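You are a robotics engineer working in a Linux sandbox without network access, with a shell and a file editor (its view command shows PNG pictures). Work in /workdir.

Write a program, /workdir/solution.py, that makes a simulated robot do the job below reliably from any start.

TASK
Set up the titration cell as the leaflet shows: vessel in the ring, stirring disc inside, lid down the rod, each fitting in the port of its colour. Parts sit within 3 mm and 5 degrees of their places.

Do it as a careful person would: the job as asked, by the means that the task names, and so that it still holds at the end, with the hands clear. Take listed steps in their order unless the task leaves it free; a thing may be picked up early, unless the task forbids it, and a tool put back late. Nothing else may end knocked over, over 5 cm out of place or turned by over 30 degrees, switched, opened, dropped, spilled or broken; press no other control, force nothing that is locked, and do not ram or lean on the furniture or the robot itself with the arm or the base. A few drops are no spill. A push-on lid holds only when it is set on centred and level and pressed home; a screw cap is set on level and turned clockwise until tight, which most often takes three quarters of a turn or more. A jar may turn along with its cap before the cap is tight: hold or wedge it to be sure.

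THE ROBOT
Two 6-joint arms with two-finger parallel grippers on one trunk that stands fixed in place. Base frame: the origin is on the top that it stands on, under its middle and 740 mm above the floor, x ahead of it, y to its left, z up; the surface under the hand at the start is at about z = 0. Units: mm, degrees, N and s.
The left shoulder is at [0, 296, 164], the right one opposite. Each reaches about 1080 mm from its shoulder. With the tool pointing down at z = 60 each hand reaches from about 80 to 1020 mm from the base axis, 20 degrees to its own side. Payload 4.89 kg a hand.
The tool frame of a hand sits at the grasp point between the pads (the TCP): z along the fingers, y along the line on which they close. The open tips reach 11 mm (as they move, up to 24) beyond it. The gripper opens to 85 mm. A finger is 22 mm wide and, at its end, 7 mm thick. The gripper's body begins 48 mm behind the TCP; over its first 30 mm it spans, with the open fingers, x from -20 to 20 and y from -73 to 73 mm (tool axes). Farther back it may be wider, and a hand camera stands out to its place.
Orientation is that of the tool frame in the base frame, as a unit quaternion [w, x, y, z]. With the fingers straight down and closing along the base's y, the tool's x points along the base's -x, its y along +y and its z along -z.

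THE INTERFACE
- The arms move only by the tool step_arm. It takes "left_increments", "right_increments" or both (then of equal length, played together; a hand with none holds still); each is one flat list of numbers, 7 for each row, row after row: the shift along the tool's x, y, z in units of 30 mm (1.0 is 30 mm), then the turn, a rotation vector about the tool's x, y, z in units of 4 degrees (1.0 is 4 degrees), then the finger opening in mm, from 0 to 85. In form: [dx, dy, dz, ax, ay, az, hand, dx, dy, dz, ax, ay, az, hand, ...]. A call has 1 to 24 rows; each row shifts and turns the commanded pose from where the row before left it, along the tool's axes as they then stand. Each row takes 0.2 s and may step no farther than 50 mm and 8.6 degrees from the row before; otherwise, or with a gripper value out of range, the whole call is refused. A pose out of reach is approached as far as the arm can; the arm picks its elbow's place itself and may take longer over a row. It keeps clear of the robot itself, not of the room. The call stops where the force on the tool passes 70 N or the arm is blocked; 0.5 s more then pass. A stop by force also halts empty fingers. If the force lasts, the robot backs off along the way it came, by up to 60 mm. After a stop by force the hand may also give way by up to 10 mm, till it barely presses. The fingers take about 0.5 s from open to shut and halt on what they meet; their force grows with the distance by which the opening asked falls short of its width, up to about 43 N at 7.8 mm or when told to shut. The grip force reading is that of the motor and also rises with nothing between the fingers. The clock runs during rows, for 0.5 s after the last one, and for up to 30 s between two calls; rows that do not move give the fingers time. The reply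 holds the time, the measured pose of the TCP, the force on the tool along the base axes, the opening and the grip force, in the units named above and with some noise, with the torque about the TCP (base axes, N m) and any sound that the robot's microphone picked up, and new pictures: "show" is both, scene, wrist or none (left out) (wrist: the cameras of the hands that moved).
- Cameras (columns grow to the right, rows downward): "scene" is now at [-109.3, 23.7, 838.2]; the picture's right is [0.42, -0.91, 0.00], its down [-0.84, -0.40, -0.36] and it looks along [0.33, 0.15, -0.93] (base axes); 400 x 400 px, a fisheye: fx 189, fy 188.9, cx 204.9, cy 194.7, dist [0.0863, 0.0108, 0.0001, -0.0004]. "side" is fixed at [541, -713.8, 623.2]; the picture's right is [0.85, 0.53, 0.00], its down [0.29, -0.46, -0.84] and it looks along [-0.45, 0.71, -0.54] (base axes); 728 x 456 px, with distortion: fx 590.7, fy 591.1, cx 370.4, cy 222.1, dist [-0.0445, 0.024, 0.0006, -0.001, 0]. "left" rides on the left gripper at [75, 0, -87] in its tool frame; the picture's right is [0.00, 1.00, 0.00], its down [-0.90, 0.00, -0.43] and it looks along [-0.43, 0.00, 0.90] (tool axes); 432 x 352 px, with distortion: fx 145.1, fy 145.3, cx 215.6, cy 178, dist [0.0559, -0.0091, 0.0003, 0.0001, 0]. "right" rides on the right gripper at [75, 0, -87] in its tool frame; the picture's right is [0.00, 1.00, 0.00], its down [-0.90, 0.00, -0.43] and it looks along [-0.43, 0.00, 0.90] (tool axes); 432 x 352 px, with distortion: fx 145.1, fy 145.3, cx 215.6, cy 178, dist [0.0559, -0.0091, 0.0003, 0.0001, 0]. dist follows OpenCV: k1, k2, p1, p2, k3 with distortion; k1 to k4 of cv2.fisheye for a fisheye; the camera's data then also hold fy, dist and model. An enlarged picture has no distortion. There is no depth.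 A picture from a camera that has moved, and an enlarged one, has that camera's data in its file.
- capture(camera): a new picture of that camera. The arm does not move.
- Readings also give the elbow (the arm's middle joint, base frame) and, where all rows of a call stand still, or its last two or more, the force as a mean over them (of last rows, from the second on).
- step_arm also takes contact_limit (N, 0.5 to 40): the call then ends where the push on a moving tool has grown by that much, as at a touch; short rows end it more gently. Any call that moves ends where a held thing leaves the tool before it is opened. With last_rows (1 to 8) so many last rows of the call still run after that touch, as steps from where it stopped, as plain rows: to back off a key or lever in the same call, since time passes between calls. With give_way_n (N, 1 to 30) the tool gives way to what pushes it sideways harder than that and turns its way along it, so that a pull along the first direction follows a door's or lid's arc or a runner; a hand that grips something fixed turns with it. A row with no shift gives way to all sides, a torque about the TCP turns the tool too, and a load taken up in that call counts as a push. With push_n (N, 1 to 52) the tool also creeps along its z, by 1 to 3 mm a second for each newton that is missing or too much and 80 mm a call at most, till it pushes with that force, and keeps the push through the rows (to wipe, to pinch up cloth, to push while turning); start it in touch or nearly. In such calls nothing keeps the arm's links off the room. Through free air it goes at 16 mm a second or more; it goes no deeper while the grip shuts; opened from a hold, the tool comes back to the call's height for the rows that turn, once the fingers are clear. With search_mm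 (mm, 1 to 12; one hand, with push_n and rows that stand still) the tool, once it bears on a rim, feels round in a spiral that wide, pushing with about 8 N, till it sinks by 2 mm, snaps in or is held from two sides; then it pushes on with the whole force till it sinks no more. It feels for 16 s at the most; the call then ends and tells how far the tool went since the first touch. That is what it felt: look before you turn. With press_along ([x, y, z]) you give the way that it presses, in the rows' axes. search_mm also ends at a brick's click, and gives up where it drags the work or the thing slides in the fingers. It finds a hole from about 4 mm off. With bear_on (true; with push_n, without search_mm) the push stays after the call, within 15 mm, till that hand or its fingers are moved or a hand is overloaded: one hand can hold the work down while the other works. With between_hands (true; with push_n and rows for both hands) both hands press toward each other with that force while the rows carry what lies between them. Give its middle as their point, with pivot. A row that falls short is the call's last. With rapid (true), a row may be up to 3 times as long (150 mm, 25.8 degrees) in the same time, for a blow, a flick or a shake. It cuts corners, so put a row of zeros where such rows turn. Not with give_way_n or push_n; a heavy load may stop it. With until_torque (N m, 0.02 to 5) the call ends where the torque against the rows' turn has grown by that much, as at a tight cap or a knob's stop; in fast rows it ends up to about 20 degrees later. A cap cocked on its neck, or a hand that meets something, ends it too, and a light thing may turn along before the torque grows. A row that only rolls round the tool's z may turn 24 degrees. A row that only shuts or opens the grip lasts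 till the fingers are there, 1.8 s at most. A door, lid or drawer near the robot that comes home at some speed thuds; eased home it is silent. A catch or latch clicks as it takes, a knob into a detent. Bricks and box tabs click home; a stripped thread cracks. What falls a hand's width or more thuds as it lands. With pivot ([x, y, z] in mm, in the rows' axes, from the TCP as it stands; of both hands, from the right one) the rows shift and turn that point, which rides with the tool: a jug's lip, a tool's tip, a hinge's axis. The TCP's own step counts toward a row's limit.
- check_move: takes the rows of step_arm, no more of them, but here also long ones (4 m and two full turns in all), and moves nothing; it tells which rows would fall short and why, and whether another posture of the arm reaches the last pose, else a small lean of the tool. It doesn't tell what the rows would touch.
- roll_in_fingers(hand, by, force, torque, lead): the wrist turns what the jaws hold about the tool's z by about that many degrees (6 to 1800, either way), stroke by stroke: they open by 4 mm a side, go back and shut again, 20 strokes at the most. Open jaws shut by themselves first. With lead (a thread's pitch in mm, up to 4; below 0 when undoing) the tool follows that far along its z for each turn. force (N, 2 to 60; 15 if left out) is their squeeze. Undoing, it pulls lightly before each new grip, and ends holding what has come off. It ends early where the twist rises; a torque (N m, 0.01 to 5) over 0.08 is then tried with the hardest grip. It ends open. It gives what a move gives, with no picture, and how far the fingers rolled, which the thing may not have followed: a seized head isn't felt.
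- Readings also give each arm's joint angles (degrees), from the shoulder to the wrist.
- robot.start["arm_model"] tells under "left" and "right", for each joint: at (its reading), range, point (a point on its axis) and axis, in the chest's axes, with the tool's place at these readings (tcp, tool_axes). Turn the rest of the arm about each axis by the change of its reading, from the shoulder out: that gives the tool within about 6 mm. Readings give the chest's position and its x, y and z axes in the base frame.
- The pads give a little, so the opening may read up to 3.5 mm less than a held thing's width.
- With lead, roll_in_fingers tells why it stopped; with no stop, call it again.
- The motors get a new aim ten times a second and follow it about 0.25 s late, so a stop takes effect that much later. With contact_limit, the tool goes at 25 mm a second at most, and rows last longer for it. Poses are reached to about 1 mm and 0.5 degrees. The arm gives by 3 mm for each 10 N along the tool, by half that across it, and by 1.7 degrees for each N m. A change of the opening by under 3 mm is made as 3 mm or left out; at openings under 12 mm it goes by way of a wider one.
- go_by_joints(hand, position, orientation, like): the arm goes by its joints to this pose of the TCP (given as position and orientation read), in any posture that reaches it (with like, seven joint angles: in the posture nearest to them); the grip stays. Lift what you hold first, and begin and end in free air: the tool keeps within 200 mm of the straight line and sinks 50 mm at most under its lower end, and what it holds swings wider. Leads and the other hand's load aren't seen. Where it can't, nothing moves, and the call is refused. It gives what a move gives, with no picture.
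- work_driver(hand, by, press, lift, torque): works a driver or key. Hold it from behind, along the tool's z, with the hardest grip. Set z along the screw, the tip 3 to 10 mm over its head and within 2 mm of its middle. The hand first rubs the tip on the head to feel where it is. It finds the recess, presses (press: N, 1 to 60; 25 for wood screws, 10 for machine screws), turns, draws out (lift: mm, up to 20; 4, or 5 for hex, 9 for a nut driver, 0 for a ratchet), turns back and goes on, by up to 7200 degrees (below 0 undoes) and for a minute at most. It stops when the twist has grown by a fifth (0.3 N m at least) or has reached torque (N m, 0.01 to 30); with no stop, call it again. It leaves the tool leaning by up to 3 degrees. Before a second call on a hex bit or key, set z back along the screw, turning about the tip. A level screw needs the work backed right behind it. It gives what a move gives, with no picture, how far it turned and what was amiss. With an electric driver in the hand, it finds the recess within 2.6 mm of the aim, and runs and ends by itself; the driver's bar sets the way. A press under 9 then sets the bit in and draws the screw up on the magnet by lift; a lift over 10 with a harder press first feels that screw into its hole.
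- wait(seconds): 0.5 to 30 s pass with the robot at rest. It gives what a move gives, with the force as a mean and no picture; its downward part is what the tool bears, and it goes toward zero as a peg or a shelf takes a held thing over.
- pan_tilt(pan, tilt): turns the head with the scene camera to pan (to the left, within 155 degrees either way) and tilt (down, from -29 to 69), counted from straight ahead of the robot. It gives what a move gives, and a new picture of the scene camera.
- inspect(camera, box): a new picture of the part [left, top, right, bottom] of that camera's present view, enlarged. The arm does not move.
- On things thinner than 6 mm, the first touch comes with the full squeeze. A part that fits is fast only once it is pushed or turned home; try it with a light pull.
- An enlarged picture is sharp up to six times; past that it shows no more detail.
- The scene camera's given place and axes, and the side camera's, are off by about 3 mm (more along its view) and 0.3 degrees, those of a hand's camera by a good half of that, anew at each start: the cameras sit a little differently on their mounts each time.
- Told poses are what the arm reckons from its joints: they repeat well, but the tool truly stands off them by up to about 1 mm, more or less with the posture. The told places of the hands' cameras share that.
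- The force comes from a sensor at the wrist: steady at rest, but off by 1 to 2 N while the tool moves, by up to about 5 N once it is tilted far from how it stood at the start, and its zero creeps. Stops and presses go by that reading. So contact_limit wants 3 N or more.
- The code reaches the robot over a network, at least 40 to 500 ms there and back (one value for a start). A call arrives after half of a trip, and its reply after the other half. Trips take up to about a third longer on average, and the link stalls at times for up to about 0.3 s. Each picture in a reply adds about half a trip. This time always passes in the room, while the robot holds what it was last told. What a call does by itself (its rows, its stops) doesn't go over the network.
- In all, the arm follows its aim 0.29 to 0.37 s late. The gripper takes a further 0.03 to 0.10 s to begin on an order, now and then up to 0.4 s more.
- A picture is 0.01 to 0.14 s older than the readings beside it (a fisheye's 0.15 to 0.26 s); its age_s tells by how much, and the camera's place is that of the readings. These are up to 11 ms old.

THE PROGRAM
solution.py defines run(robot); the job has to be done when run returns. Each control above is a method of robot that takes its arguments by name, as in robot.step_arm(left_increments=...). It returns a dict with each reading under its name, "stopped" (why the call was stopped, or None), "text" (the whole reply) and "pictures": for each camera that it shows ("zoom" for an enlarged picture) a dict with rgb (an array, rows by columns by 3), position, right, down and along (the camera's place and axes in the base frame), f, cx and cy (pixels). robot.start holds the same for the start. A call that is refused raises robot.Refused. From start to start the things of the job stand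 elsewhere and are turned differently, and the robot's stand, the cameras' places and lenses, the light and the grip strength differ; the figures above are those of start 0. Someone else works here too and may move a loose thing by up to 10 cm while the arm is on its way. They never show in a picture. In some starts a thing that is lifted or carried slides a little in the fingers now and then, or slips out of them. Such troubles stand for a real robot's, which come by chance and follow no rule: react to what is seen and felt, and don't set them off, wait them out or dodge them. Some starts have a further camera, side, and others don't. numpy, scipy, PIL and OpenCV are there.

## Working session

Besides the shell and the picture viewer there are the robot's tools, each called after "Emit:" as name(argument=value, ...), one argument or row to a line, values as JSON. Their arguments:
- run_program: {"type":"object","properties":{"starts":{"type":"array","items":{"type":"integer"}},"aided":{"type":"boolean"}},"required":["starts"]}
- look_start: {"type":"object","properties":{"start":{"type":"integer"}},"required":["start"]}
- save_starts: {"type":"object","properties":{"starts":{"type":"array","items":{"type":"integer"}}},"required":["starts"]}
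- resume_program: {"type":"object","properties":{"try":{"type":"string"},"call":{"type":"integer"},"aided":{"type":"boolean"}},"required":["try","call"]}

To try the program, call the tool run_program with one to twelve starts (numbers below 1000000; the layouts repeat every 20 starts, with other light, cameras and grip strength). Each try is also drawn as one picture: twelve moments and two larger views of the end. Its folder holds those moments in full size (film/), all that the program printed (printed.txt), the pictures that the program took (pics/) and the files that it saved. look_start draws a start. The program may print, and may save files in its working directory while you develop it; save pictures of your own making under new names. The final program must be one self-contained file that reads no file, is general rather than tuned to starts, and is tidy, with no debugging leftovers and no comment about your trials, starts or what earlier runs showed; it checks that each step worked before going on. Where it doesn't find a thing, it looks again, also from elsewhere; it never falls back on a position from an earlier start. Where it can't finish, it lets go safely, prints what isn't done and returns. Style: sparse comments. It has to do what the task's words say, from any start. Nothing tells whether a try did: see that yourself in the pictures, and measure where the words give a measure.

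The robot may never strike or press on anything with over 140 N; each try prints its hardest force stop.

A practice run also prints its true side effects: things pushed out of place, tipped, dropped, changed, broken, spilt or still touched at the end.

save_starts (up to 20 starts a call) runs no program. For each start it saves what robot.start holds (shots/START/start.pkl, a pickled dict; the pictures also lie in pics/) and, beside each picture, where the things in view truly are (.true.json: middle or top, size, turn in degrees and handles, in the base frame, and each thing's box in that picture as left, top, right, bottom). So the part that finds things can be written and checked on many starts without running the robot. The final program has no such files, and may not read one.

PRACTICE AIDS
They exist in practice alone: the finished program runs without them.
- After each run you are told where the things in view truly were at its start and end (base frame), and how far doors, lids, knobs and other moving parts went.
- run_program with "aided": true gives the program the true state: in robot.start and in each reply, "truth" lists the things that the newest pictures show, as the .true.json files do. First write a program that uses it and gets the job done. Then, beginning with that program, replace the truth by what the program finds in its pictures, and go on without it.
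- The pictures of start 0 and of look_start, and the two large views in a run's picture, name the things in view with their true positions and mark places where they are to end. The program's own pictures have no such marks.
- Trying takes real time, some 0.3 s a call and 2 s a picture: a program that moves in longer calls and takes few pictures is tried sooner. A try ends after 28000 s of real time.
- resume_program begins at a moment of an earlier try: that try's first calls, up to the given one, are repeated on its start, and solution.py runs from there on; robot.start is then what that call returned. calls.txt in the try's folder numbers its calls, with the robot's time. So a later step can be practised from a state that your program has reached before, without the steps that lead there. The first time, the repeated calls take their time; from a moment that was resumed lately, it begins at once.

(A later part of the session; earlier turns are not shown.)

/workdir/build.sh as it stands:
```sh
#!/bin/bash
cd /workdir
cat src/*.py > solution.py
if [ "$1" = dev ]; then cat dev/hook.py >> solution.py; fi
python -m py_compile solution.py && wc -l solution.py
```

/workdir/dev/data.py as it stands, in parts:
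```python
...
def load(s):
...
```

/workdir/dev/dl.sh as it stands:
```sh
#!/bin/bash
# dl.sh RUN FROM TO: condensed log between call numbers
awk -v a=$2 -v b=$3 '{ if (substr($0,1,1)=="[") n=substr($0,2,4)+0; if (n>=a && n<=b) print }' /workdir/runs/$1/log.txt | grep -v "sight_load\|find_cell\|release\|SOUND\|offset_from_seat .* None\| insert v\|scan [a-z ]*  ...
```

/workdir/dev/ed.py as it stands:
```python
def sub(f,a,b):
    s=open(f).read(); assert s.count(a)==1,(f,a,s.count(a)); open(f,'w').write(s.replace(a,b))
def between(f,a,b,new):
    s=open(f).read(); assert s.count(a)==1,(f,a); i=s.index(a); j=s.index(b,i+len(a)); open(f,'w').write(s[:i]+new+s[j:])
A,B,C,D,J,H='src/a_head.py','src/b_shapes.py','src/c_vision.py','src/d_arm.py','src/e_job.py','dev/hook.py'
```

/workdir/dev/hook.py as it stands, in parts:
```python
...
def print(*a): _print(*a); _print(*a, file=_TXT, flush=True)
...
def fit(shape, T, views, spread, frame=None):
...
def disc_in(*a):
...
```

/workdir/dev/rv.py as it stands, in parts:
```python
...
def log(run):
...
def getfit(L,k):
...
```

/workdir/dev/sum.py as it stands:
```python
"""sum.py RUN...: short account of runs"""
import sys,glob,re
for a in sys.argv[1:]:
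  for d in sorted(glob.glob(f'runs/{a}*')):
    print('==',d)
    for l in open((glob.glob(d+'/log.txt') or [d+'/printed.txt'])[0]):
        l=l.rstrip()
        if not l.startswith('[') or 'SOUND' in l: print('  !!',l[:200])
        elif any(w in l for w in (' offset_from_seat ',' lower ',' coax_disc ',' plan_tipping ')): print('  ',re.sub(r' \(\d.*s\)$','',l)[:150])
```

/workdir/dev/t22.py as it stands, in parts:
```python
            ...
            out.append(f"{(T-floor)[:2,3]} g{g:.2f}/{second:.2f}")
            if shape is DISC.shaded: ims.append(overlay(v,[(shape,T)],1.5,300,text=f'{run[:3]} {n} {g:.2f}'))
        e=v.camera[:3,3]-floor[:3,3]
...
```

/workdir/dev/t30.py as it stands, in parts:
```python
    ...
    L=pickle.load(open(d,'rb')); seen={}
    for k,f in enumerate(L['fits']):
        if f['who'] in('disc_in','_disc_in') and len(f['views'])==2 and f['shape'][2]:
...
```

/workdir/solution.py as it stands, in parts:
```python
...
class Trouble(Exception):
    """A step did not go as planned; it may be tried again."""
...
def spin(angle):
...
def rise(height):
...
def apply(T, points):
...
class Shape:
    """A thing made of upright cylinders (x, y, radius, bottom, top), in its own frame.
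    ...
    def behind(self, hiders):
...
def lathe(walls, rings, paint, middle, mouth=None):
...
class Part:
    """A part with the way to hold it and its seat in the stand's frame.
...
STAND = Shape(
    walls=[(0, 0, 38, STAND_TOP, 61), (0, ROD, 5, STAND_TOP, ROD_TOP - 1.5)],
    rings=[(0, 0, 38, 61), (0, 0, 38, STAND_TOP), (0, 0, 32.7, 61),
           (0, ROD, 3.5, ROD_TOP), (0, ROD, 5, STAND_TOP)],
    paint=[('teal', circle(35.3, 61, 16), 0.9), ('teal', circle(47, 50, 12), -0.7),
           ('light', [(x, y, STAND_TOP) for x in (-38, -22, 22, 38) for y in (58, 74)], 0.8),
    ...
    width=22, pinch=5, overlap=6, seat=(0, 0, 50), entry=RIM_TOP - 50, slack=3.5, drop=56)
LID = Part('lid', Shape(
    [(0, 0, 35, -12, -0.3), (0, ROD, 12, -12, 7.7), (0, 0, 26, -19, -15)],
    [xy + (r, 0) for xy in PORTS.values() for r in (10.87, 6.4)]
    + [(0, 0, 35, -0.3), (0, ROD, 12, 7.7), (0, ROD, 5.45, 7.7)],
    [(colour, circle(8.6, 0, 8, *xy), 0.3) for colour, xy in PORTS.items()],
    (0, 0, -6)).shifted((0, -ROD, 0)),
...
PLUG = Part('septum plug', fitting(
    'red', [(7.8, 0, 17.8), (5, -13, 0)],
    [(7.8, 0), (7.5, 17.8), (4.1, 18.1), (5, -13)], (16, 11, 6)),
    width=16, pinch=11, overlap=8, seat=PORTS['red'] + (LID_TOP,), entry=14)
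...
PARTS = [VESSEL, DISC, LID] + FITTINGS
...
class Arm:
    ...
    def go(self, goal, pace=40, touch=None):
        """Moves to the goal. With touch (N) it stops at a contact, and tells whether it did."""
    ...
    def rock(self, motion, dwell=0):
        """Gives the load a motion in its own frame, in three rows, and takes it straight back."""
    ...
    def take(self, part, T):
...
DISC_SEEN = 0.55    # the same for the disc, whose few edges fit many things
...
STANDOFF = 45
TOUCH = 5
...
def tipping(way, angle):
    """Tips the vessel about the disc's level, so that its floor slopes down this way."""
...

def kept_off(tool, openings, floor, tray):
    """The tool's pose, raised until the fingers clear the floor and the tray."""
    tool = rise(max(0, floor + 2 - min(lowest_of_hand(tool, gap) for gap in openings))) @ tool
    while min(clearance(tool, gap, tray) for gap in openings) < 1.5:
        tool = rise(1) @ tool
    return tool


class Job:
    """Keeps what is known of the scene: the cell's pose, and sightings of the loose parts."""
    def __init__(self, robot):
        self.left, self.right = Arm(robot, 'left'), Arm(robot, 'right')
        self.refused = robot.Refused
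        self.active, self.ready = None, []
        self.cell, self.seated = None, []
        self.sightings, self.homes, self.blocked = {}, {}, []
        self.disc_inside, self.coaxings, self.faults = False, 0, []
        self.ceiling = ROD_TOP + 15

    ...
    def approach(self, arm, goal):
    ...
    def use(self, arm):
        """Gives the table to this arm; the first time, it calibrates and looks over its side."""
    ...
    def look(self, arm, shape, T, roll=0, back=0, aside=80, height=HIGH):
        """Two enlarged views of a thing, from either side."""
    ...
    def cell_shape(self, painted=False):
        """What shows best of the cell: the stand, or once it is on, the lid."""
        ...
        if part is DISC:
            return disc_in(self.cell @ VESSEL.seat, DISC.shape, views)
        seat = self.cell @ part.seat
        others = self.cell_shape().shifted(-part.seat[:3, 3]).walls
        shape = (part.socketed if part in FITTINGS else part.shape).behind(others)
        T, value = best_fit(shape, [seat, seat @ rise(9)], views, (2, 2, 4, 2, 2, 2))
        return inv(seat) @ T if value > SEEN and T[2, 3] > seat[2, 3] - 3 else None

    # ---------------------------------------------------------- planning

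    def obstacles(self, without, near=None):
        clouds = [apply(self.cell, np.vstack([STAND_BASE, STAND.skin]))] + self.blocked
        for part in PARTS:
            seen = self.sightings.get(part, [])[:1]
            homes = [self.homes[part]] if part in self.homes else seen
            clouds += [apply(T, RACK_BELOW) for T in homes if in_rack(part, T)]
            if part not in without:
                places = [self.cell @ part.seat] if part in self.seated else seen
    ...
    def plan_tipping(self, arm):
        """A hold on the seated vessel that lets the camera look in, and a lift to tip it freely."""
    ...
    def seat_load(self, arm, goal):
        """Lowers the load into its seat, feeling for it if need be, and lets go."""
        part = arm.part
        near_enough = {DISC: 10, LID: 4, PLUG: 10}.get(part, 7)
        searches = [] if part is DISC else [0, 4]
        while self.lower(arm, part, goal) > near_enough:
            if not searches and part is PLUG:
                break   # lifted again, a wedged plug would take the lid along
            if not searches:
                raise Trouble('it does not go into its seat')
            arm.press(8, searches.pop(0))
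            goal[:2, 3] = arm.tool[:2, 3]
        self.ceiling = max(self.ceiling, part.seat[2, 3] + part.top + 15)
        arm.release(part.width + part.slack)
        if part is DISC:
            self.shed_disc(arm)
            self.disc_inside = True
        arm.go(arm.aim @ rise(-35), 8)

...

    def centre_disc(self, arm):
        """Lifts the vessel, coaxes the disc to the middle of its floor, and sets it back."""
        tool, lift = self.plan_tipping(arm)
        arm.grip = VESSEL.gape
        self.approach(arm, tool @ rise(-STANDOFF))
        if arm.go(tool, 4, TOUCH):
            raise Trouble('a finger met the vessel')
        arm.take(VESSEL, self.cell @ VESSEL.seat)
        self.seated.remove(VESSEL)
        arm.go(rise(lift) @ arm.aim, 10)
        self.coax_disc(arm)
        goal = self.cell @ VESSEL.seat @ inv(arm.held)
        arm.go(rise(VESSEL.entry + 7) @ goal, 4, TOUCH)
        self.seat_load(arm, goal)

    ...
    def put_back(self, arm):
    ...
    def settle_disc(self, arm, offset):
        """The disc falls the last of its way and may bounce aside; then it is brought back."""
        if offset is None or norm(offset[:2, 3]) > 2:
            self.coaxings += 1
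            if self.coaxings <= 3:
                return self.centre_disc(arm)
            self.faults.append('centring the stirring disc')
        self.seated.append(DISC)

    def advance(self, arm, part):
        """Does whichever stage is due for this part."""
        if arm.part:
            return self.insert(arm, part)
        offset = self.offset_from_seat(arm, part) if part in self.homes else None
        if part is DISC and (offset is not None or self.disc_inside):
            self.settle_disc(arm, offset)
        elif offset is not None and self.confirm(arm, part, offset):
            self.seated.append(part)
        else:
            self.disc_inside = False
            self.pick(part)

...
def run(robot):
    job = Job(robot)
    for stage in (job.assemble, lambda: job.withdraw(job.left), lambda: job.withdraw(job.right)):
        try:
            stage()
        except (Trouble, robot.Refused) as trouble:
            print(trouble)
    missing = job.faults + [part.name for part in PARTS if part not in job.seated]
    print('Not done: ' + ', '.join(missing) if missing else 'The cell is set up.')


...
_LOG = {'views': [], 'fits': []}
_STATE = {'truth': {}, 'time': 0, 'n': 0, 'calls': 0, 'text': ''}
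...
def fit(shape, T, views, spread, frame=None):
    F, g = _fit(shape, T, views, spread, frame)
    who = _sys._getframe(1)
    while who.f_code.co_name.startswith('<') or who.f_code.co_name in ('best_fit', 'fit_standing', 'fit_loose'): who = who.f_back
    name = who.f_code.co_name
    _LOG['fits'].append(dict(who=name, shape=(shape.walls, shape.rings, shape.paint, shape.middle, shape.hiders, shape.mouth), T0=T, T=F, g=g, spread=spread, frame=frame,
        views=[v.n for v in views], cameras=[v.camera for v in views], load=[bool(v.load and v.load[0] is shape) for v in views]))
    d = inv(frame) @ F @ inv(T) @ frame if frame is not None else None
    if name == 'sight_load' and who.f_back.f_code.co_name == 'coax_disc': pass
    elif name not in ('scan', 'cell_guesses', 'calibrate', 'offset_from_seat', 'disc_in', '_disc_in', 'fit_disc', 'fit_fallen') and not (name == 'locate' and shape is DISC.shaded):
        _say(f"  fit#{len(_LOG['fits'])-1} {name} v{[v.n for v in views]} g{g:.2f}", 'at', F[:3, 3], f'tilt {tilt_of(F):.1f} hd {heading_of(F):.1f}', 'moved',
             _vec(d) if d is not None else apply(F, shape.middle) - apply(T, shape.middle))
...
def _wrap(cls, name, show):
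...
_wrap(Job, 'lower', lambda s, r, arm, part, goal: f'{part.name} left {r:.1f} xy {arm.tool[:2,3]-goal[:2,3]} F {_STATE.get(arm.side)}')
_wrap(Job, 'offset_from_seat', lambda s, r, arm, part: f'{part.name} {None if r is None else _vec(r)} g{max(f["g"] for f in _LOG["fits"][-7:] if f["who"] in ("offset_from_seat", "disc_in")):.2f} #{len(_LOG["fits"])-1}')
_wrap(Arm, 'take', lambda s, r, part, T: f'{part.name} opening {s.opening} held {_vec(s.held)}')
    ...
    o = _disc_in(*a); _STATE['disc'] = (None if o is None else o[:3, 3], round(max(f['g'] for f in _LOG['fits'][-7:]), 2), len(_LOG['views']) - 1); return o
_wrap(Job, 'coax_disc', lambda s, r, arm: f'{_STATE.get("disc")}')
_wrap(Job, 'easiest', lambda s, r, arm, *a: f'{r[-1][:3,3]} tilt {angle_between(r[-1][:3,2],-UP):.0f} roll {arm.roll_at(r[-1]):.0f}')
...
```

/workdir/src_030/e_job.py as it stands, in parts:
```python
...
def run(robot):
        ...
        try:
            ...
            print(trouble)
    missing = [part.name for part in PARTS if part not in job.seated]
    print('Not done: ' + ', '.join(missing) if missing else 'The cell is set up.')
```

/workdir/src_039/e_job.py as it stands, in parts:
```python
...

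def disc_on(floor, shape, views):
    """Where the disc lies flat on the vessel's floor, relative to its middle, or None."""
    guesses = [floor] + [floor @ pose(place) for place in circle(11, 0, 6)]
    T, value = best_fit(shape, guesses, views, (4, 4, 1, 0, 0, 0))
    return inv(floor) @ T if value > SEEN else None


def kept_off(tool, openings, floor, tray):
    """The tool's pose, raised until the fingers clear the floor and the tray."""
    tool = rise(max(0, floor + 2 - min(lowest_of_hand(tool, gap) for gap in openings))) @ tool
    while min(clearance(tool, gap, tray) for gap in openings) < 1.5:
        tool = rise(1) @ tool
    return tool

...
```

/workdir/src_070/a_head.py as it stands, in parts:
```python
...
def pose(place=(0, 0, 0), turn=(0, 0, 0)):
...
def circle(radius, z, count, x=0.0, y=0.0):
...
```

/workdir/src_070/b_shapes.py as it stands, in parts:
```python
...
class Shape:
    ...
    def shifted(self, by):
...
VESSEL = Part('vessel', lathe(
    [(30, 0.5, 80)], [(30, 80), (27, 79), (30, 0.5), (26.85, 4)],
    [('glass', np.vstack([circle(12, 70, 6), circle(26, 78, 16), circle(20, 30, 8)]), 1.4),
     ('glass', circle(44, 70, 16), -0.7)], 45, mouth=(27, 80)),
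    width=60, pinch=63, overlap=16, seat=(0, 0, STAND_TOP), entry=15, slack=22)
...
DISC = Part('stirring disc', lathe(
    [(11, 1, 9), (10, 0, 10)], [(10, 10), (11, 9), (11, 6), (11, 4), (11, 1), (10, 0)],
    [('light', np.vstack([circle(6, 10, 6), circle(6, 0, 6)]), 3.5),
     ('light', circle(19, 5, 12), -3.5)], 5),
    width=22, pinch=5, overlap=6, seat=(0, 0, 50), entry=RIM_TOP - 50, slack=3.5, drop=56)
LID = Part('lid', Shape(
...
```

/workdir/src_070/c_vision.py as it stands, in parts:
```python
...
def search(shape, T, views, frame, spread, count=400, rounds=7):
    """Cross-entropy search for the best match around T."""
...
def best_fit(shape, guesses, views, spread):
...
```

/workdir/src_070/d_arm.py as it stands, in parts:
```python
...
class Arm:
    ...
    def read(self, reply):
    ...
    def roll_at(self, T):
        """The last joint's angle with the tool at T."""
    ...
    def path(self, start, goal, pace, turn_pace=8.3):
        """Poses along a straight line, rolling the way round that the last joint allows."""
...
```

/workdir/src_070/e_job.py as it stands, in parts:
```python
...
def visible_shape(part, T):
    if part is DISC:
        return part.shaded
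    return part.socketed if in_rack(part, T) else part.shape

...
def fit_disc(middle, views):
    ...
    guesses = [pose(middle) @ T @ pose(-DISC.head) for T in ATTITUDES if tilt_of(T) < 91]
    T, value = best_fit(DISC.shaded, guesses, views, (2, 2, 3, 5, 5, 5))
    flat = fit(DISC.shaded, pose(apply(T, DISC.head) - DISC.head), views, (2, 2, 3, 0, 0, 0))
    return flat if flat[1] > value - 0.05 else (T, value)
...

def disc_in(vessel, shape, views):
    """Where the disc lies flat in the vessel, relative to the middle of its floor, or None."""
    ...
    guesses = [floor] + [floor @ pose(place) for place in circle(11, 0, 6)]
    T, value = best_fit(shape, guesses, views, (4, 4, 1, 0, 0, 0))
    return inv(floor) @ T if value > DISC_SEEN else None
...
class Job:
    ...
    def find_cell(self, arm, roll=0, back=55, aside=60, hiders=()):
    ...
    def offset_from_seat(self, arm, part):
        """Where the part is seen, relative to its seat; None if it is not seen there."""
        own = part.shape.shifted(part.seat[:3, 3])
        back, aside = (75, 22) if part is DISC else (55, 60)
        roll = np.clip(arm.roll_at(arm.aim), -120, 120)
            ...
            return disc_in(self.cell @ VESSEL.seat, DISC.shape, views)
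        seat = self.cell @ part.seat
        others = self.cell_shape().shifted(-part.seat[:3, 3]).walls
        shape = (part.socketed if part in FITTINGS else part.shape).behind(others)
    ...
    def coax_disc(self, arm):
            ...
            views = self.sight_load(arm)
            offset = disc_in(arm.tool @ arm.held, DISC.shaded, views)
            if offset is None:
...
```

```bash
cd /workdir && sed -i "s/enumerate(L\['fits'\])/enumerate(L.get('fits',[]))/" dev/t30.py && python dev/t30.py > /tmp/t30.txt; wc -l /tmp/t30.txt; python - <<'E'
import numpy as np,re
R=[l.split() for l in open('/tmp/t30.txt')]
A=np.array([[float(r[0]),float(r[1][1:]),float(r[2][1:]),float(r[3][1:])] for r in R])
ok=A[:,2]>0.5
for lo in range(-135,135,15):
    m=ok&(A[:,0]>=lo)&(A[:,0]<lo+15)
    if m.any(): print(lo,m.sum(),'g min %.2f med %.2f'%(A[m,1].min(),np.median(A[m,1])),'e min %.2f'%A[m,2].min(),'p min %.2f med %.2f'%(A[m,3].min(),np.median(A[m,3])))
print([' '.join(r) for r,o in zip(R,ok) if not o])
E
```

```text
92 /tmp/t30.txt
-105 3 g min 0.40 med 0.45 e min 0.77 p min 0.36 med 0.38
-15 30 g min 0.76 med 0.86 e min 0.76 p min 0.65 med 0.84
0 31 g min 0.77 med 0.85 e min 0.77 p min 0.61 med 0.89
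15 4 g min 0.83 med 0.88 e min 0.83 p min 0.85 med 0.93
45 2 g min 0.82 med 0.84 e min 0.82 p min 0.70 med 0.79
60 2 g min 0.68 med 0.77 e min 0.78 p min 0.61 med 0.74
75 1 g min 0.77 med 0.77 e min 0.82 p min 0.66 med 0.66
105 3 g min 0.34 med 0.38 e min 0.90 p min 0.26 med 0.30
['-111 g0.24 e0.24 p0.99 062_start80 #118', '-54 g0.05 e0.12 p0.27 062_start91 #119', '-12 g0.08 e0.24 p0.25 071_start108 #122', '-10 g0.11 e0.15 p0.53 064_start70 #148', '-8 g0.22 e0.22 p0.90 067_start74 #119', '-8 g0.14 e0.16 p0.61 056_start68 #126', '-7 g0.14 e0.19 p0.54 071_start111 #130', '-6 g0.13 e0.23 p0.40 056_start66 #126', '-5 g0.06 e0.10 p0.44 062_start91 #202', '-4 g0.14 e0.18 p0.57 044_start71 #197', '-1 g0.05 e0.22 p0.18 044_start60 #123', '13 g0.13 e0.13 p0.89 071_start114 #118', '14 g0.11 e0.17 p0.48 065_start76 #315', '21 g0.23 e0.23 p1.05 062_start94 #133', '21 g0.10 e0.10 p0.96 044_start74 #119', '85 g0.16 e0.19 p0.58 071_start100 #122']
```

```bash
cd /workdir && cat > dev/t31.py <<'E'
exec(open('dev/rv.py').read().split("if __name__")[0])
out=[]
for l in open('/tmp/t30.txt'):
    r=l.split(); L=pickle.load(open(f'runs/{r[4]}/log.pkl','rb')); k=int(r[5][1:]); f=getfit(L,k)
    j=k
    while not (L['fits'][j]['who'] in('disc_in','_disc_in') and len(L['fits'][j]['shape'][0])==1): j-=1
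    floor=L['fits'][j]['T']@inv(VESSEL.seat)@DISC.seat
    guesses=[floor]+[floor@pose(p) for p in circle(11,0,6)]
    T,v=best_fit(DISC.shaded,guesses,f['V'],(4,4,1,0,0,0))
    out.append((float(r[2][1:]),v,norm(T[:2,3]-f['T'][:2,3])))
A=np.array(out); ok=A[:,0]>0.5
print('present: min grade %.2f, max diff %.2f'%(A[ok,1].min(),A[ok,2].max())); print('absent', A[~ok,1])
E
python dev/t31.py
```

```text
present: min grade 0.76, max diff 0.10
absent [0.28 0.23 0.24 0.22 0.26 0.24 0.18 0.23 0.24 0.28 0.24 0.16 0.19 0.23 0.16 0.19]
```

```bash
cd /workdir && python - <<'E'
exec(open('dev/ed.py').read())
sub(J,"def disc_in(vessel, shape, views):","def disc_in(vessel, views):")
sub(J,"best_fit(shape, guesses, views, (4, 4, 1, 0, 0, 0))","best_fit(DISC.shape, guesses, views, (4, 4, 1, 0, 0, 0))")
sub(J,"disc_in(arm.tool @ arm.held, DISC.shaded, views)","disc_in(arm.tool @ arm.held, views)")
between(J,"        own = part.shape.shifted(part.seat[:3, 3])\n","        seat = self.cell @ part.seat\n        others",
'''        own = part.shape.shifted(part.seat[:3, 3]).walls
        if part is DISC:
            views = self.find_cell(arm, back=75, aside=22, hiders=own)
            return disc_in(self.cell @ VESSEL.seat, views)
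        views = self.find_cell(arm, np.clip(arm.roll_at(arm.aim), -120, 120), hiders=own)
''')
sub(J,"    if part is DISC:\n        return part.shaded\n","")
sub(J,"T, value = best_fit(DISC.shaded, guesses, views, (2, 2, 3, 5, 5, 5))","T, value = best_fit(DISC.shape, guesses, views, (2, 2, 3, 5, 5, 5))")
sub(J,"flat = fit(DISC.shaded,","flat = fit(DISC.shape,")
between(B,"    [(11, 1, 9), (10, 0, 10)], [(10, 10)","    width=22,","    [(11, 1, 9), (10, 0, 10)], [(10, 10), (11, 9), (11, 6), (11, 4), (11, 1), (10, 0)], [], 5),\n")
sub(H,"shape is DISC.shaded","shape is DISC.shape")
E
./build.sh dev; cat dev/t22.py dev/mk_wall.py; dev/dl.sh 067_start55 235 275; ls runs | grep -n "_start55"; ls v | head -50
```

```text
1605 solution.py
exec(open('dev/rv.py').read().split("if __name__")[0])
ims=[]
for run in sys.argv[1:]:
    L=log(run); cell=L['cell']
    print(run,'truth rel vessel',np.subtract(L['disc']['centre'],L['vessel']['centre'])[:2],'rel cell',L['disc']['centre'][:2]-cell[:2,3])
    for n in range(len(L['views'])):
        v=getview(L,n)
        st=STAND.behind(VESSEL.shape.shifted((0,0,46)).walls+LID.shape.shifted(LID.seat[:3,3]).walls); st.paint=[]
        c,gc=fit(st,cell,[v],(1.5,1.5,0,0,0,0))
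        floor=c@DISC.seat@rise(-1.6)
        out=[]
        for shape in (DISC.shaded,lathe([(10,9,10)],[(10,10)],[],5)):
            fits=[fit(shape,T,[v],(4,4,0,0,0,0)) for T in [floor]+[floor@pose(p) for p in circle(11,0,6)]]
            fits.sort(key=lambda f:-f[1]); T,g=fits[0]
            second=max([f[1] for f in fits if norm(f[0][:3,3]-T[:3,3])>2.5],default=0)
            out.append(f"{(T-floor)[:2,3]} g{g:.2f}/{second:.2f}")
            if shape is DISC.shaded: ims.append(overlay(v,[(shape,T)],1.5,300,text=f'{run[:3]} {n} {g:.2f}'))
        e=v.camera[:3,3]-floor[:3,3]
        print(n,f'elev {np.degrees(np.arctan2(e[2],norm(e[:2]))):.0f} cell {(c-cell)[:2,3]} {gc:.2f}',*out,sep=' | ')
mont(ims,'v/a.png',8 if len(ims)>8 else 4)
import pickle,sys,glob
L=pickle.load(open(f'runs/{sys.argv[1]}/log.pkl','rb')); d=[v for v in L['views'] if v['call']<=int(sys.argv[2])][-1]
cell=[f for f in L['fits'] if f['who']=='find_cell' and L['views'][f['views'][-1]]['call']<=int(sys.argv[2])][-1]['T']
s=''.join(open(f).read() for f in sorted(glob.glob('src/*.py')))+open('dev/exp_head.py').read()
s+=f"CORR={d['correction'].tolist()}\nWHITE={d['white'].tolist()}\nCELL={cell.tolist()}\nSIDE={d['side']!r}\n"+'''
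import pickle
def run(robot):
    r = Spy(robot)
    r.start = dict(r.start); r.start['arm_model'] = {SIDE: {'point': [[60, 420 if SIDE == 'left' else -420, 0]]}}
    r.start['pictures'] = r.capture(camera=SIDE)['pictures']
    arm = Arm(r, SIDE); arm.swing_limit = 88; arm.grip = 60.0
    arm.correction = np.array(CORR); arm.white = np.array(WHITE, np.float32)
    job = Job.__new__(Job); job.ceiling = 226; job.cell = np.array(CELL); out = []
    for ceiling, dx, dy in [(175, 0, 150), (175, 0, 190), (175, 0, 230), (175, 0, 280), (226, 0, 230), (226, 0, 280), (226, 0, 330), (175, 80, 200)]:
        job.ceiling = ceiling
        job.travel(arm, arm.upright(job.cell[:3, 3] + (dx + 50, dy * arm.sign, 0), 0))
        p = arm.picture(apply(job.cell, VESSEL.shape.skin + (0, 0, 46)))
        out.append(dict(picture={k: v for k, v in p.items() if k != 'rgb'}, png=cv2.imencode('.png', p['rgb'])[1], correction=arm.correction, white=arm.white, tool=arm.tool, opening=arm.opening, part=None, held=None))
    pickle.dump(dict(views=out, cell=job.cell, disc=r.thing('disc'), vessel=r.thing('vessel')), open('log.pkl', 'wb'))
'''
open('solution.py','w').write(s)
[235 368] offset_from_seat septum plug [-0. 0.3 0.4 0.1 0.7 -0. ] g0.82 #239
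[236 368] easiest [207.2 121.8 179.8] tilt 0 roll -0
[239 374] play  TOUCH {'contact_limit': 5} at [206.6 121.5 179.8] F [0.3, 0.0, 1.6]
[248 384] offset_from_seat septum plug [ 0.1 0.1 0.5 -0.1 0.3 0. ] g0.86 #242
[252 388] fit#243 locate v[77, 78] g0.85 at [302.6 -79.1 74.1] tilt 0.4 hd -0.0 moved [ 0.7 0.5 -0. ]
[252 388] locate dosing tip [302.6 -79. 74.1 0. 0. 0. ] g0.85 #243
[254 388] plan_grasp dosing tip bite 17.5 tool [302.6 -79. 110. ] tilt 0 lean 0 roll -54 swing -36/60
[257 395] fit#244 pick v[79] g0.89 at [302.5 -79.1 73.4] tilt 1.0 hd 0.0 moved [-0. 0.2 -0.7]
[257 395] fit#245 pick v[77, 78, 79] g0.86 at [302.6 -79. 73.8] tilt 0.0 hd 0.0 moved [ 0. 0. -0.3]
[260 401] take dosing tip opening 14.0 held [ 0.3 0. 36.1 127. -127.4 -0.2]
[261 403] truth dosing tip HAND [ 1.4 0.6 48.8] -56.0 1
65:031_start55
79:039_start55
146:067_start55
152:068_start55
153:069_start55
154:070_start55
a.png
b.png
c.png
disc.png
lid.png
vessel.png
```

```bash
cd /workdir && dev/dl.sh 067_start55 205 240; echo; dev/dl.sh 044_start60 0 400 | grep -n -B8 -A6 "lower septum" | head -60; for d in runs/*/log.pkl; do python - "$d" <<'E'
import sys,pickle,os
d=sys.argv[1]
if os.path.getsize(d)<6e6:
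    L=pickle.load(open(d,'rb'))
    if 'disc' in L: print(d,len(L['views']))
E
done
```

```text
[205 327] plan_grasp septum plug bite 13.0 tool [ 349.2 -149. 101.1] tilt 0 lean 0 roll 54 swing -24/60
[208 334] fit#226 pick v[67] g0.94 at [ 348.9 -149.1 74.6] tilt 0.3 hd 0.0 moved [-0.3 -0.2 0.5]
[208 334] fit#227 pick v[65, 66, 67] g0.92 at [ 349. -149.1 74.5] tilt 0.0 hd 0.0 moved [-0.2 -0.1 0.4]
[211 340] take septum plug opening 16.1 held [ 0.2 0. 27.2 46.4 173.8 0.4]
[212 342] truth septum plug HAND [-0. -0. 26.2] -56.0 1
[227 358] truth stirring disc base [190. 130. 55.] -140.0 0
[228 360] truth septum plug HAND [ 0.9 0. 24.7] 33.0 0
[229 361] lower septum plug left -0.5 xy [0.4 0.8] F [1.5, 0.4, 6.0]
[230 363] truth septum plug base [207. 122. 140.] 33.0 0
[235 368] offset_from_seat septum plug [-0. 0.3 0.4 0.1 0.7 -0. ] g0.82 #239
[236 368] easiest [207.2 121.8 179.8] tilt 0 roll -0
[239 374] play  TOUCH {'contact_limit': 5} at [206.6 121.5 179.8] F [0.3, 0.0, 1.6]

34-[176 331] calibrate right [-0.73, -0.43, 0.55, 0.32, 0.06, -0.09] cell [273. -46.7 -0. -0. 0. -96.3]
35-[188 349] fit#251 locate v[57, 58] g0.94 at [ 273.6 -265.5 74.6] tilt 0.9 hd 0.0 moved [0.5 0.4 0.6]
36-[188 349] locate septum plug [ 273.8 -265.5 74.6 0. 0. 0. ] g0.94 #251
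37-[189 349] plan_grasp septum plug tray 417 bite 13.0 tool [ 273.8 -265.5 101.5] tilt 0 lean 0 roll 51 swing -6/88
38-[192 356] fit#252 pick v[59] g0.94 at [ 274.3 -265.6 74.9] tilt 0.7 hd 0.0 moved [ 0.6 -0.3 0.3]
39-[192 356] fit#253 pick v[57, 58, 59] g0.92 at [ 273.9 -265.5 75.5] tilt 0.0 hd -0.0 moved [ 0.1 -0.1 0.9]
40-[195 364] take septum plug opening 16.1 held [ -0.3 0. 26.6 -68.9 -166.3 -0.5]
41-[210 385] play  TOUCH {'contact_limit': 14} at [261.6 -33.1 174. ] F [-0.6, 0.2, -0.1]
42:[212 388] lower septum plug left 7.0 xy [-0.3 0.6] F [-0.8, 0.2, 4.2]
43-[215 409] play  TOUCH {'contact_limit': 4} at [259.3 -36.6 169.7] F [2.6, 2.2, 1.1]
44:[215 409] lower septum plug left 5.1 xy [-0.1 -0.1] F [2.6, 2.2, 1.1]
45-[221 417] offset_from_seat septum plug [-0. -0.1 4.7 -1.6 -0.9 -0. ] g0.93 #265
46-[224 423] play  TOUCH {'contact_limit': 5} at [260.1 -34.5 183.9] F [-0.4, 0.9, 1.4]
47-[232 434] offset_from_seat septum plug [ 0. 0.2 0.5 -0.5 -0.4 -0. ] g0.93 #268
48-[236 439] fit#269 locate v[69, 70] g0.87 at [ 252.8 -184.7 74.1] tilt 0.7 hd -0.0 moved [ 0.7 -0.3 0.1]
49-[236 439] locate dosing tip [ 253. -184.6 74.1 0. 0. 0. ] g0.87 #269
50-[237 439] plan_grasp dosing tip tray 318 bite 17.5 tool [ 253. -184.6 110.1] tilt 0 lean 0 roll -50 swing -25/88
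runs/054_start60/log.pkl 8
```

```bash
cd /workdir && python - <<'E'
import glob,re
for d in sorted(glob.glob('runs/0[4-7]*/log.txt')):
    ls=open(d).read().split('\n'); i=[k for k,l in enumerate(ls) if 'take septum plug' in l]
    if not i: continue
    out=[]
    for l in ls[i[0]+1:]:
        if 'locate' in l: break
        if ' play ' in l: m=re.search(r"limit': (\d+)\} at \[(.*?)\] F \[(.*?)\]",l); out.append(m and f"T{m[1]} F{m[3].replace(' ','')}")
        if ' lower ' in l: m=re.search(r'left (\S+) xy \[(.*?)\]',l); out.append(f'L{m[1]}')
        if 'offset_from_seat' in l: m=re.search(r'\[([^\]]*)\] g',l[12:]); out.append('z'+(m[1].split()[2] if m else 'None')); break
        if 'truth stirring' in l or 'truth cell lid' in l or 'truth titration' in l: out.append('<'+l.split('truth')[1].split()[1]+'>')
    print(d.split('/')[1][:3],d.split('/')[1][9:],*out)
E
```

```text
044 60 T14 F-0.6,0.2,-0.1 L7.0 T4 F2.6,2.2,1.1 L5.1 z4.7
044 61 L-1.6 z0.3
044 63 T14 F-0.3,-0.6,0.6 L3.7 z2.7
044 69 L-0.4 z0.1
044 71 L1.0 z0.6
044 74 L-0.4 z0.9
056 62 T14 F0.1,-0.7,1.2 L11.8 T14 F-0.5,-0.7,1.5 L5.3 z5.8
056 64 T14 F-0.1,-0.6,1.1 L12.2 T14 F0.6,-0.4,1.5 L6.4 z6.9
056 65 T14 F0.3,-0.4,1.9 L5.4 z6.9
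056 66 T14 F0.7,-0.3,1.2 L8.4 z6.8
056 67 L-0.1 z-0.1
056 68 T4 F0.0,0.7,1.1 L-0.1 z0.2
057 64 z-10.6
057 65 z-12.6
058 64 zNone
058 65 zNone
059 64 zNone
059 65 zNone
060 64 zNone
060 65 zNone
060 67 <lid> <lid> <lid> <lid> <lid> <lid> <lid> <lid> <lid> <lid> <lid> <lid> <lid> <lid> <lid> <lid> <lid> <lid> <lid> <lid> <lid> <lid> <lid> <lid> <lid> <lid> <lid> <lid> <lid> <lid> <lid> <lid> <lid> <lid> <lid> <lid> <lid> <lid> <lid> <lid> <lid> <lid> <lid> <lid> <lid> <lid> <lid> <lid> <lid> <lid> <lid> <lid> <lid> <lid> <lid> <lid> <lid> <lid> <lid> <lid> <lid> <lid> <lid> <lid> <lid> <lid> <lid> <lid> <lid> <lid> <lid> <lid> <lid> <lid> <lid> <lid> <lid> <lid> <lid> <lid> <lid> <lid> <lid> <lid> <lid> <lid> <lid> <lid> <lid> <lid> <lid> <lid> <lid> <lid> <lid> <lid> <lid> <lid> <lid> <lid> <lid> <lid> <lid> <lid> <lid> <lid> <lid> <lid> <lid> <lid> <lid> <lid> <lid> <lid> <lid> <lid> <lid> <lid> <lid> <lid> <lid> <lid> <lid> <lid> <lid> <lid> <lid> <lid> <lid> <lid> <lid> <lid> <lid> <lid> <lid> <lid> <lid> <lid> <lid> <lid> <lid> <lid> <lid> <lid> <lid> <lid> <lid> <lid> <lid> <lid> <lid> <lid> <lid> <lid> <lid> <lid> <lid> <lid> <lid> <lid> <lid> <lid> <lid> <lid> <lid> <lid> <lid> <lid> <lid> <lid> <lid> <lid> <lid> <lid> <lid> <lid> <lid> <lid> <lid> <lid> <lid> <lid> <lid> <lid> <lid> <lid> <lid> <lid> <lid> <lid> <lid> <lid> <lid> <lid> <lid> <lid> <lid> <lid> <lid> <lid> <lid> <lid> <lid> <lid> <lid> <lid> <lid> <lid> <lid> <lid> <lid> <lid> <lid> <lid> <lid> <lid> <lid> <lid> <lid> <lid> <lid> <lid> <lid> <lid> <lid> <lid> <lid> <lid> <lid> <lid> <lid> <lid> <lid> <lid> <lid> <lid> <lid> <lid> <lid> <lid> <lid> <lid> <lid> <lid> <lid> <lid> <lid> <lid> <lid> <lid> <lid> <lid> <lid> <lid> <lid> <lid> <lid> <lid> <lid> <lid> <lid> <lid> <lid> <lid> <lid> <lid> <lid>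 <lid> <lid> <lid> <lid> <lid> <lid> <lid> <lid> <lid> <lid> <lid> <lid> <lid> <lid> <lid> <lid> <lid> <lid> <lid> <lid> <lid> <lid> <lid> <lid> <lid> <lid> <lid> <lid> <lid> <lid> <lid> <lid> <lid> <lid> <lid> <lid> <lid> <lid> <lid> <lid> <lid> <lid> <lid> T5 F-0.1,-0.8,-0.5
061 64 zNone
061 67 T14 F0.1,-0.6,-0.6 L0.5 z0.3
061 68 <lid> T14 F0.5,0.4,-1.5 <lid> L1.8 z0.1
062 70 T14 F-0.3,-0.1,1.4 L4.9 z4.6
062 72 L-0.0 z0.4
062 73 T14 F-0.4,-0.3,0.7 L4.8 z0.8
062 80 T4 F-0.1,0.2,2.1 L-0.2 z0.6
062 81 T14 F-1.0,0.8,0.5 L8.7 z6.4
062 83 T14 F0.2,-0.4,-0.2 L0.9 z0.
062 88 T14 F0.0,-0.5,1.2 L5.2 z6.1
062 89 T14 F0.2,0.1,0.6 L8.6 z7.9
062 91 T14 F-0.4,0.9,1.6 L6.6 z5.9
062 94 L0.1 z0.7
062 95 T14 F-0.7,0.3,1.3 L12.5 L0.6 z0.4
062 97 T4 F1.0,0.0,1.6 L-0.0 z0.7
063 62 T14 F-0.4,-0.6,1.0 L9.3 z9.
064 64 T14 F0.3,-0.5,0.7 <lid> <lid> L10.1 T14 F0.3,0.1,0.3 <lid> L5.5 z5.4
064 66 T14 F0.2,-0.6,1.5 L7.6 z7.
064 70 <lid> T14 F0.0,-0.1,0.4 <lid> L4.4 z4.9
065 65 T14 F0.9,0.5,2.2 L4.1 z5.4
065 73 L0.2 z0.3
067 55 <disc> L-0.5 z0.4
067 70 T14 F-0.1,0.1,1.8 L4.7 z4.6
067 74 L-0.3 z0.8
071 100 L3.1 z3.1
071 101 T14 F-0.5,0.0,0.5 L5.6 z3.5
071 102 L-0.7 z0.7
071 103 T14 F-0.1,-0.3,1.1 L6.4 z6.1
071 107 L-0.2 z0.2
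071 108 L-0.5 z0.1
071 109 T14 F-0.2,-0.4,1.9 L9.6 z7.1
071 111 T14 F-0.2,0.2,1.1 L8.4 z5.6
071 114 T4 F-0.5,0.4,1.5 L0.3 z0.3
071 115 L-0.2 z0.4
071 116 T14 F0.3,-0.3,1.1 L9.1 z8.4
071 117 T14 F-0.5,0.1,1.3 L4.8 z5.5
```

```bash
cd /workdir && python dev/t22.py 054_start60
```

```text
054_start60 truth rel vessel [-9. -4.] rel cell [-8.93 -4.01]
0 | elev 54 cell [-0.97  1.12] 0.74 | [-8.49 -3.07] g0.56/0.35 | [-8.51 -2.87] g0.76/0.50
1 | elev 49 cell [-0.92  1.17] 0.70 | [-8.5  -2.99] g0.60/0.23 | [-8.56 -2.77] g0.88/0.39
2 | elev 45 cell [-0.65  2.64] 0.59 | [-8.53 -3.96] g0.59/0.24 | [-8.64 -3.86] g0.83/0.34
3 | elev 41 cell [-0.75  3.16] 0.49 | [-8.62 -3.92] g0.63/0.19 | [-8.6  -3.77] g0.78/0.46
4 | elev 51 cell [-1.04  1.33] 0.70 | [-8.46 -3.01] g0.59/0.24 | [-8.49 -2.82] g0.85/0.40
5 | elev 47 cell [-1.    3.15] 0.55 | [-8.57 -4.08] g0.59/0.21 | [-8.63 -3.93] g0.78/0.29
6 | elev 43 cell [-0.83  3.48] 0.43 | [-8.63 -4.02] g0.59/0.16 | [-8.65 -3.92] g0.68/0.26
7 | elev 47 cell [-1.2   1.77] 0.54 | [-8.87 -2.93] g0.57/0.26 | [-9.05 -2.86] g0.72/0.34
```

View /workdir/v/a.png

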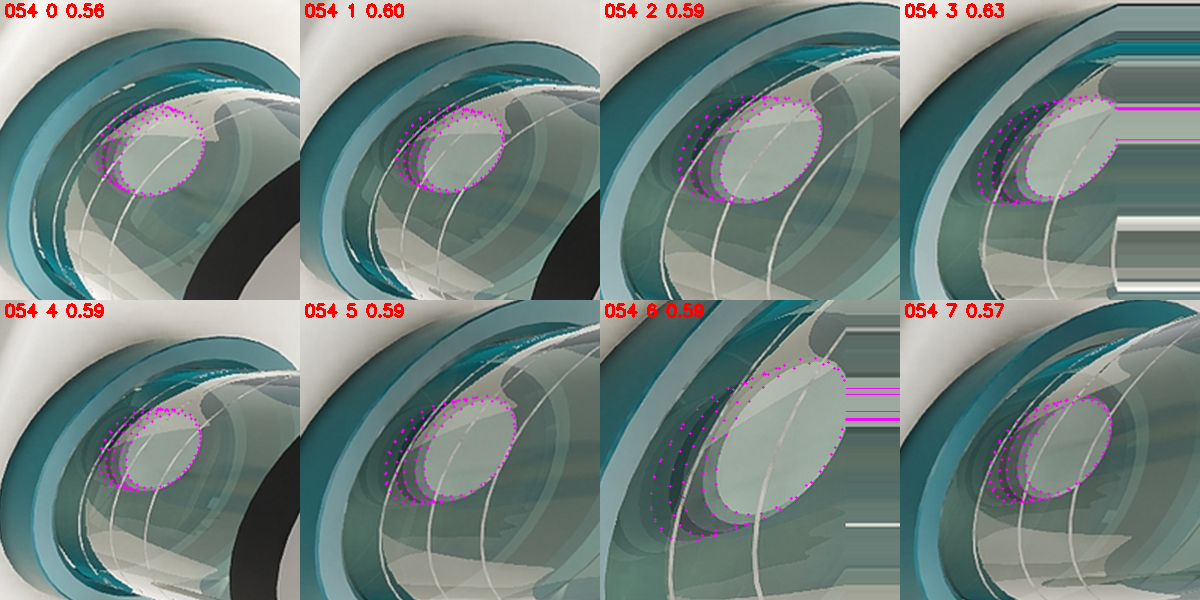

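```bash
cd /workdir && python - <<'E'
exec(open('dev/ed.py').read())
between(J,"def disc_in(vessel, views):","def kept_off",'''def disc_on(floor, shape, views):
    """Where the disc lies flat on the vessel's floor, relative to its middle, or None."""
    guesses = [floor] + [floor @ pose(place) for place in circle(11, 0, 6)]
    T, value = best_fit(shape, guesses, views, (4, 4, 1, 0, 0, 0))
    return inv(floor) @ T if value > DISC_SEEN else None


def disc_in(vessel, views):
    vessel = fit(VESSEL.shaded, vessel, views, (0.6, 0.6, 0.6, 0, 0, 0))[0]
    return disc_on(vessel @ inv(VESSEL.seat) @ DISC.seat, DISC.shape, views)


''')
sub(B,"LID = Part('lid', Shape(","DISC_FACE = lathe([(10, 9, 10)], [(10, 10)], [], 5)\nLID = Part('lid', Shape(")
sub(J,"    # ---------------------------------------------------------- planning\n",'''    def disc_strayed(self, arm):
        """Whether the disc, seen through the glass under the lid, has left the middle."""
        floor = self.cell @ DISC.seat
        views = self.look(arm, VESSEL.shape, floor, back=50, aside=165, height=0)
        hiders = STAND.walls[1:] + self.cell_shape().walls
        hiders = [(x, y, r, z0 - floor[2, 3], z1 - floor[2, 3]) for x, y, r, z0, z1 in hiders]
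        offset = disc_on(floor, DISC_FACE.behind(hiders), views)
        return offset is not None and norm(offset[:2, 3]) > 3

    # ---------------------------------------------------------- planning
''')
between(J,"    def centre_disc(self, arm):","        arm.go(rise(lift) @ arm.aim, 10)\n        self.coax",'''    def unseat(self, arm, part, tool):
        """Takes hold of a part that is in its seat."""
        arm.grip = part.gape
        self.approach(arm, tool @ rise(-STANDOFF))
        if arm.go(tool, 4, TOUCH):
            raise Trouble(f'a finger met the {part.name}')
        arm.take(part, self.cell @ part.seat)
        del self.seated[self.seated.index(part):]

    def reopen(self):
        """Takes the lid off as it was put on, with the plug in it, and lays it back."""
        arm, held = self.holds[LID]
        self.find_cell(self.use(arm))
        self.unseat(arm, LID, self.cell @ LID.seat @ inv(held))
        self.seated.remove(DISC)
        self.sightings[PLUG], self.sightings[LID] = [], [self.homes[LID]]
        self.put_back(arm)

    def centre_disc(self, arm):
        """Lifts the vessel, coaxes the disc to the middle of its floor, and sets it back."""
        tool, lift = self.plan_tipping(arm)
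        self.unseat(arm, VESSEL, tool)
''')
sub(J,"        self.ceiling = max(self.ceiling, part.seat[2, 3] + part.top + 15)\n","        self.ceiling = max(self.ceiling, part.seat[2, 3] + part.top + 15)\n        self.holds[part] = arm, arm.held\n")
sub(J,"self.sightings, self.homes, self.blocked = {}, {}, []\n        self.disc_inside, self.coaxings, self.faults = False, 0, []",
      "self.sightings, self.homes, self.holds, self.blocked = {}, {}, {}, []\n        self.disc_inside, self.disc_centred, self.coaxings = False, False, 0")
between(J,"        if offset is None or norm(offset[:2, 3]) > 2:\n","    def advance",'''        self.disc_centred = offset is not None and norm(offset[:2, 3]) < 2
        if self.disc_centred or self.coaxings >= 4:
            return self.seated.append(DISC)
        self.coaxings += 1
        self.centre_disc(arm)

    def recheck_disc(self, arm):
        """Pushing the plug in may jolt the disc aside; then the lid has to come off again."""
        if self.disc_strayed(arm):
            self.disc_centred = False
            if self.coaxings < 3:
                self.coaxings += 1
                self.reopen()

''')
sub(J,"            self.seated.append(part)\n        else:","            self.seated.append(part)\n            if part is PLUG:\n                self.recheck_disc(arm)\n        else:")
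sub(J,"    missing = job.faults + [part.name for part in PARTS if part not in job.seated]\n","    missing = [part.name for part in PARTS\n               if part not in job.seated or (part is DISC and not job.disc_centred)]\n")
sub(H,"'disc_in', '_disc_in', 'fit_disc'","'disc_in', '_disc_in', 'disc_on', 'fit_disc'")
sub(H,'''("offset_from_seat", "disc_in")''','''("offset_from_seat", "disc_in", "disc_on")''')
sub(H,"_wrap(Job, 'coax_disc',","""_wrap(Job, 'disc_strayed', lambda s, r, arm: (lambda F: f"{r} {(F[0]['T'][:3,3] - apply(s.cell, DISC.seat[:3,3]))} g{F[0]['g']:.2f}/{max([f['g'] for f in F if norm(f['T'][:3,3]-F[0]['T'][:3,3]) > 3], default=0):.2f} #{[i for i, f in enumerate(_LOG['fits']) if f is F[0]][0]} cell {s.cell[:2,3]} truth {[_STATE['truth'].get(n, [0])[0] for n in ('stirring disc', 'titration vessel')]}")(sorted(_LOG['fits'][-7:], key=lambda f: -f['g'])))
_wrap(Job, 'coax_disc',""")
E
cat > dev/stray.py <<'E'

# ---- dev: drops the disc off-centre and leaves it there the first time
_settle = Job.settle_disc
def _lazy(self, arm, offset):
    if LID not in self.holds and offset is not None:
        self.disc_centred = True; return self.seated.append(DISC)
    return _settle(self, arm, offset)
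Job.settle_disc = _lazy
_shed = Job.shed_disc
_coax = Job.coax_disc
def _lazy2(self, arm, offset):
    if LID not in self.holds and not _STATE.get('strayed'):
        _STATE['strayed'] = True
        Job.coax_disc = lambda s, a: a.rock(tipping(spin(self.cell[0, 3] * 1000)[:3, 0], 21), dwell=1)
        try: return self.centre_disc(arm)
        finally: Job.coax_disc = _coax
    return _lazy(self, arm, offset)
Job.settle_disc = _lazy2
E
./build.sh dev; cat dev/stray.py >> solution.py; python -m py_compile solution.py; sed -i "s/' coax_disc ',/' coax_disc ',' disc_strayed ',/" dev/sum.py
```

```text
1643 solution.py
```

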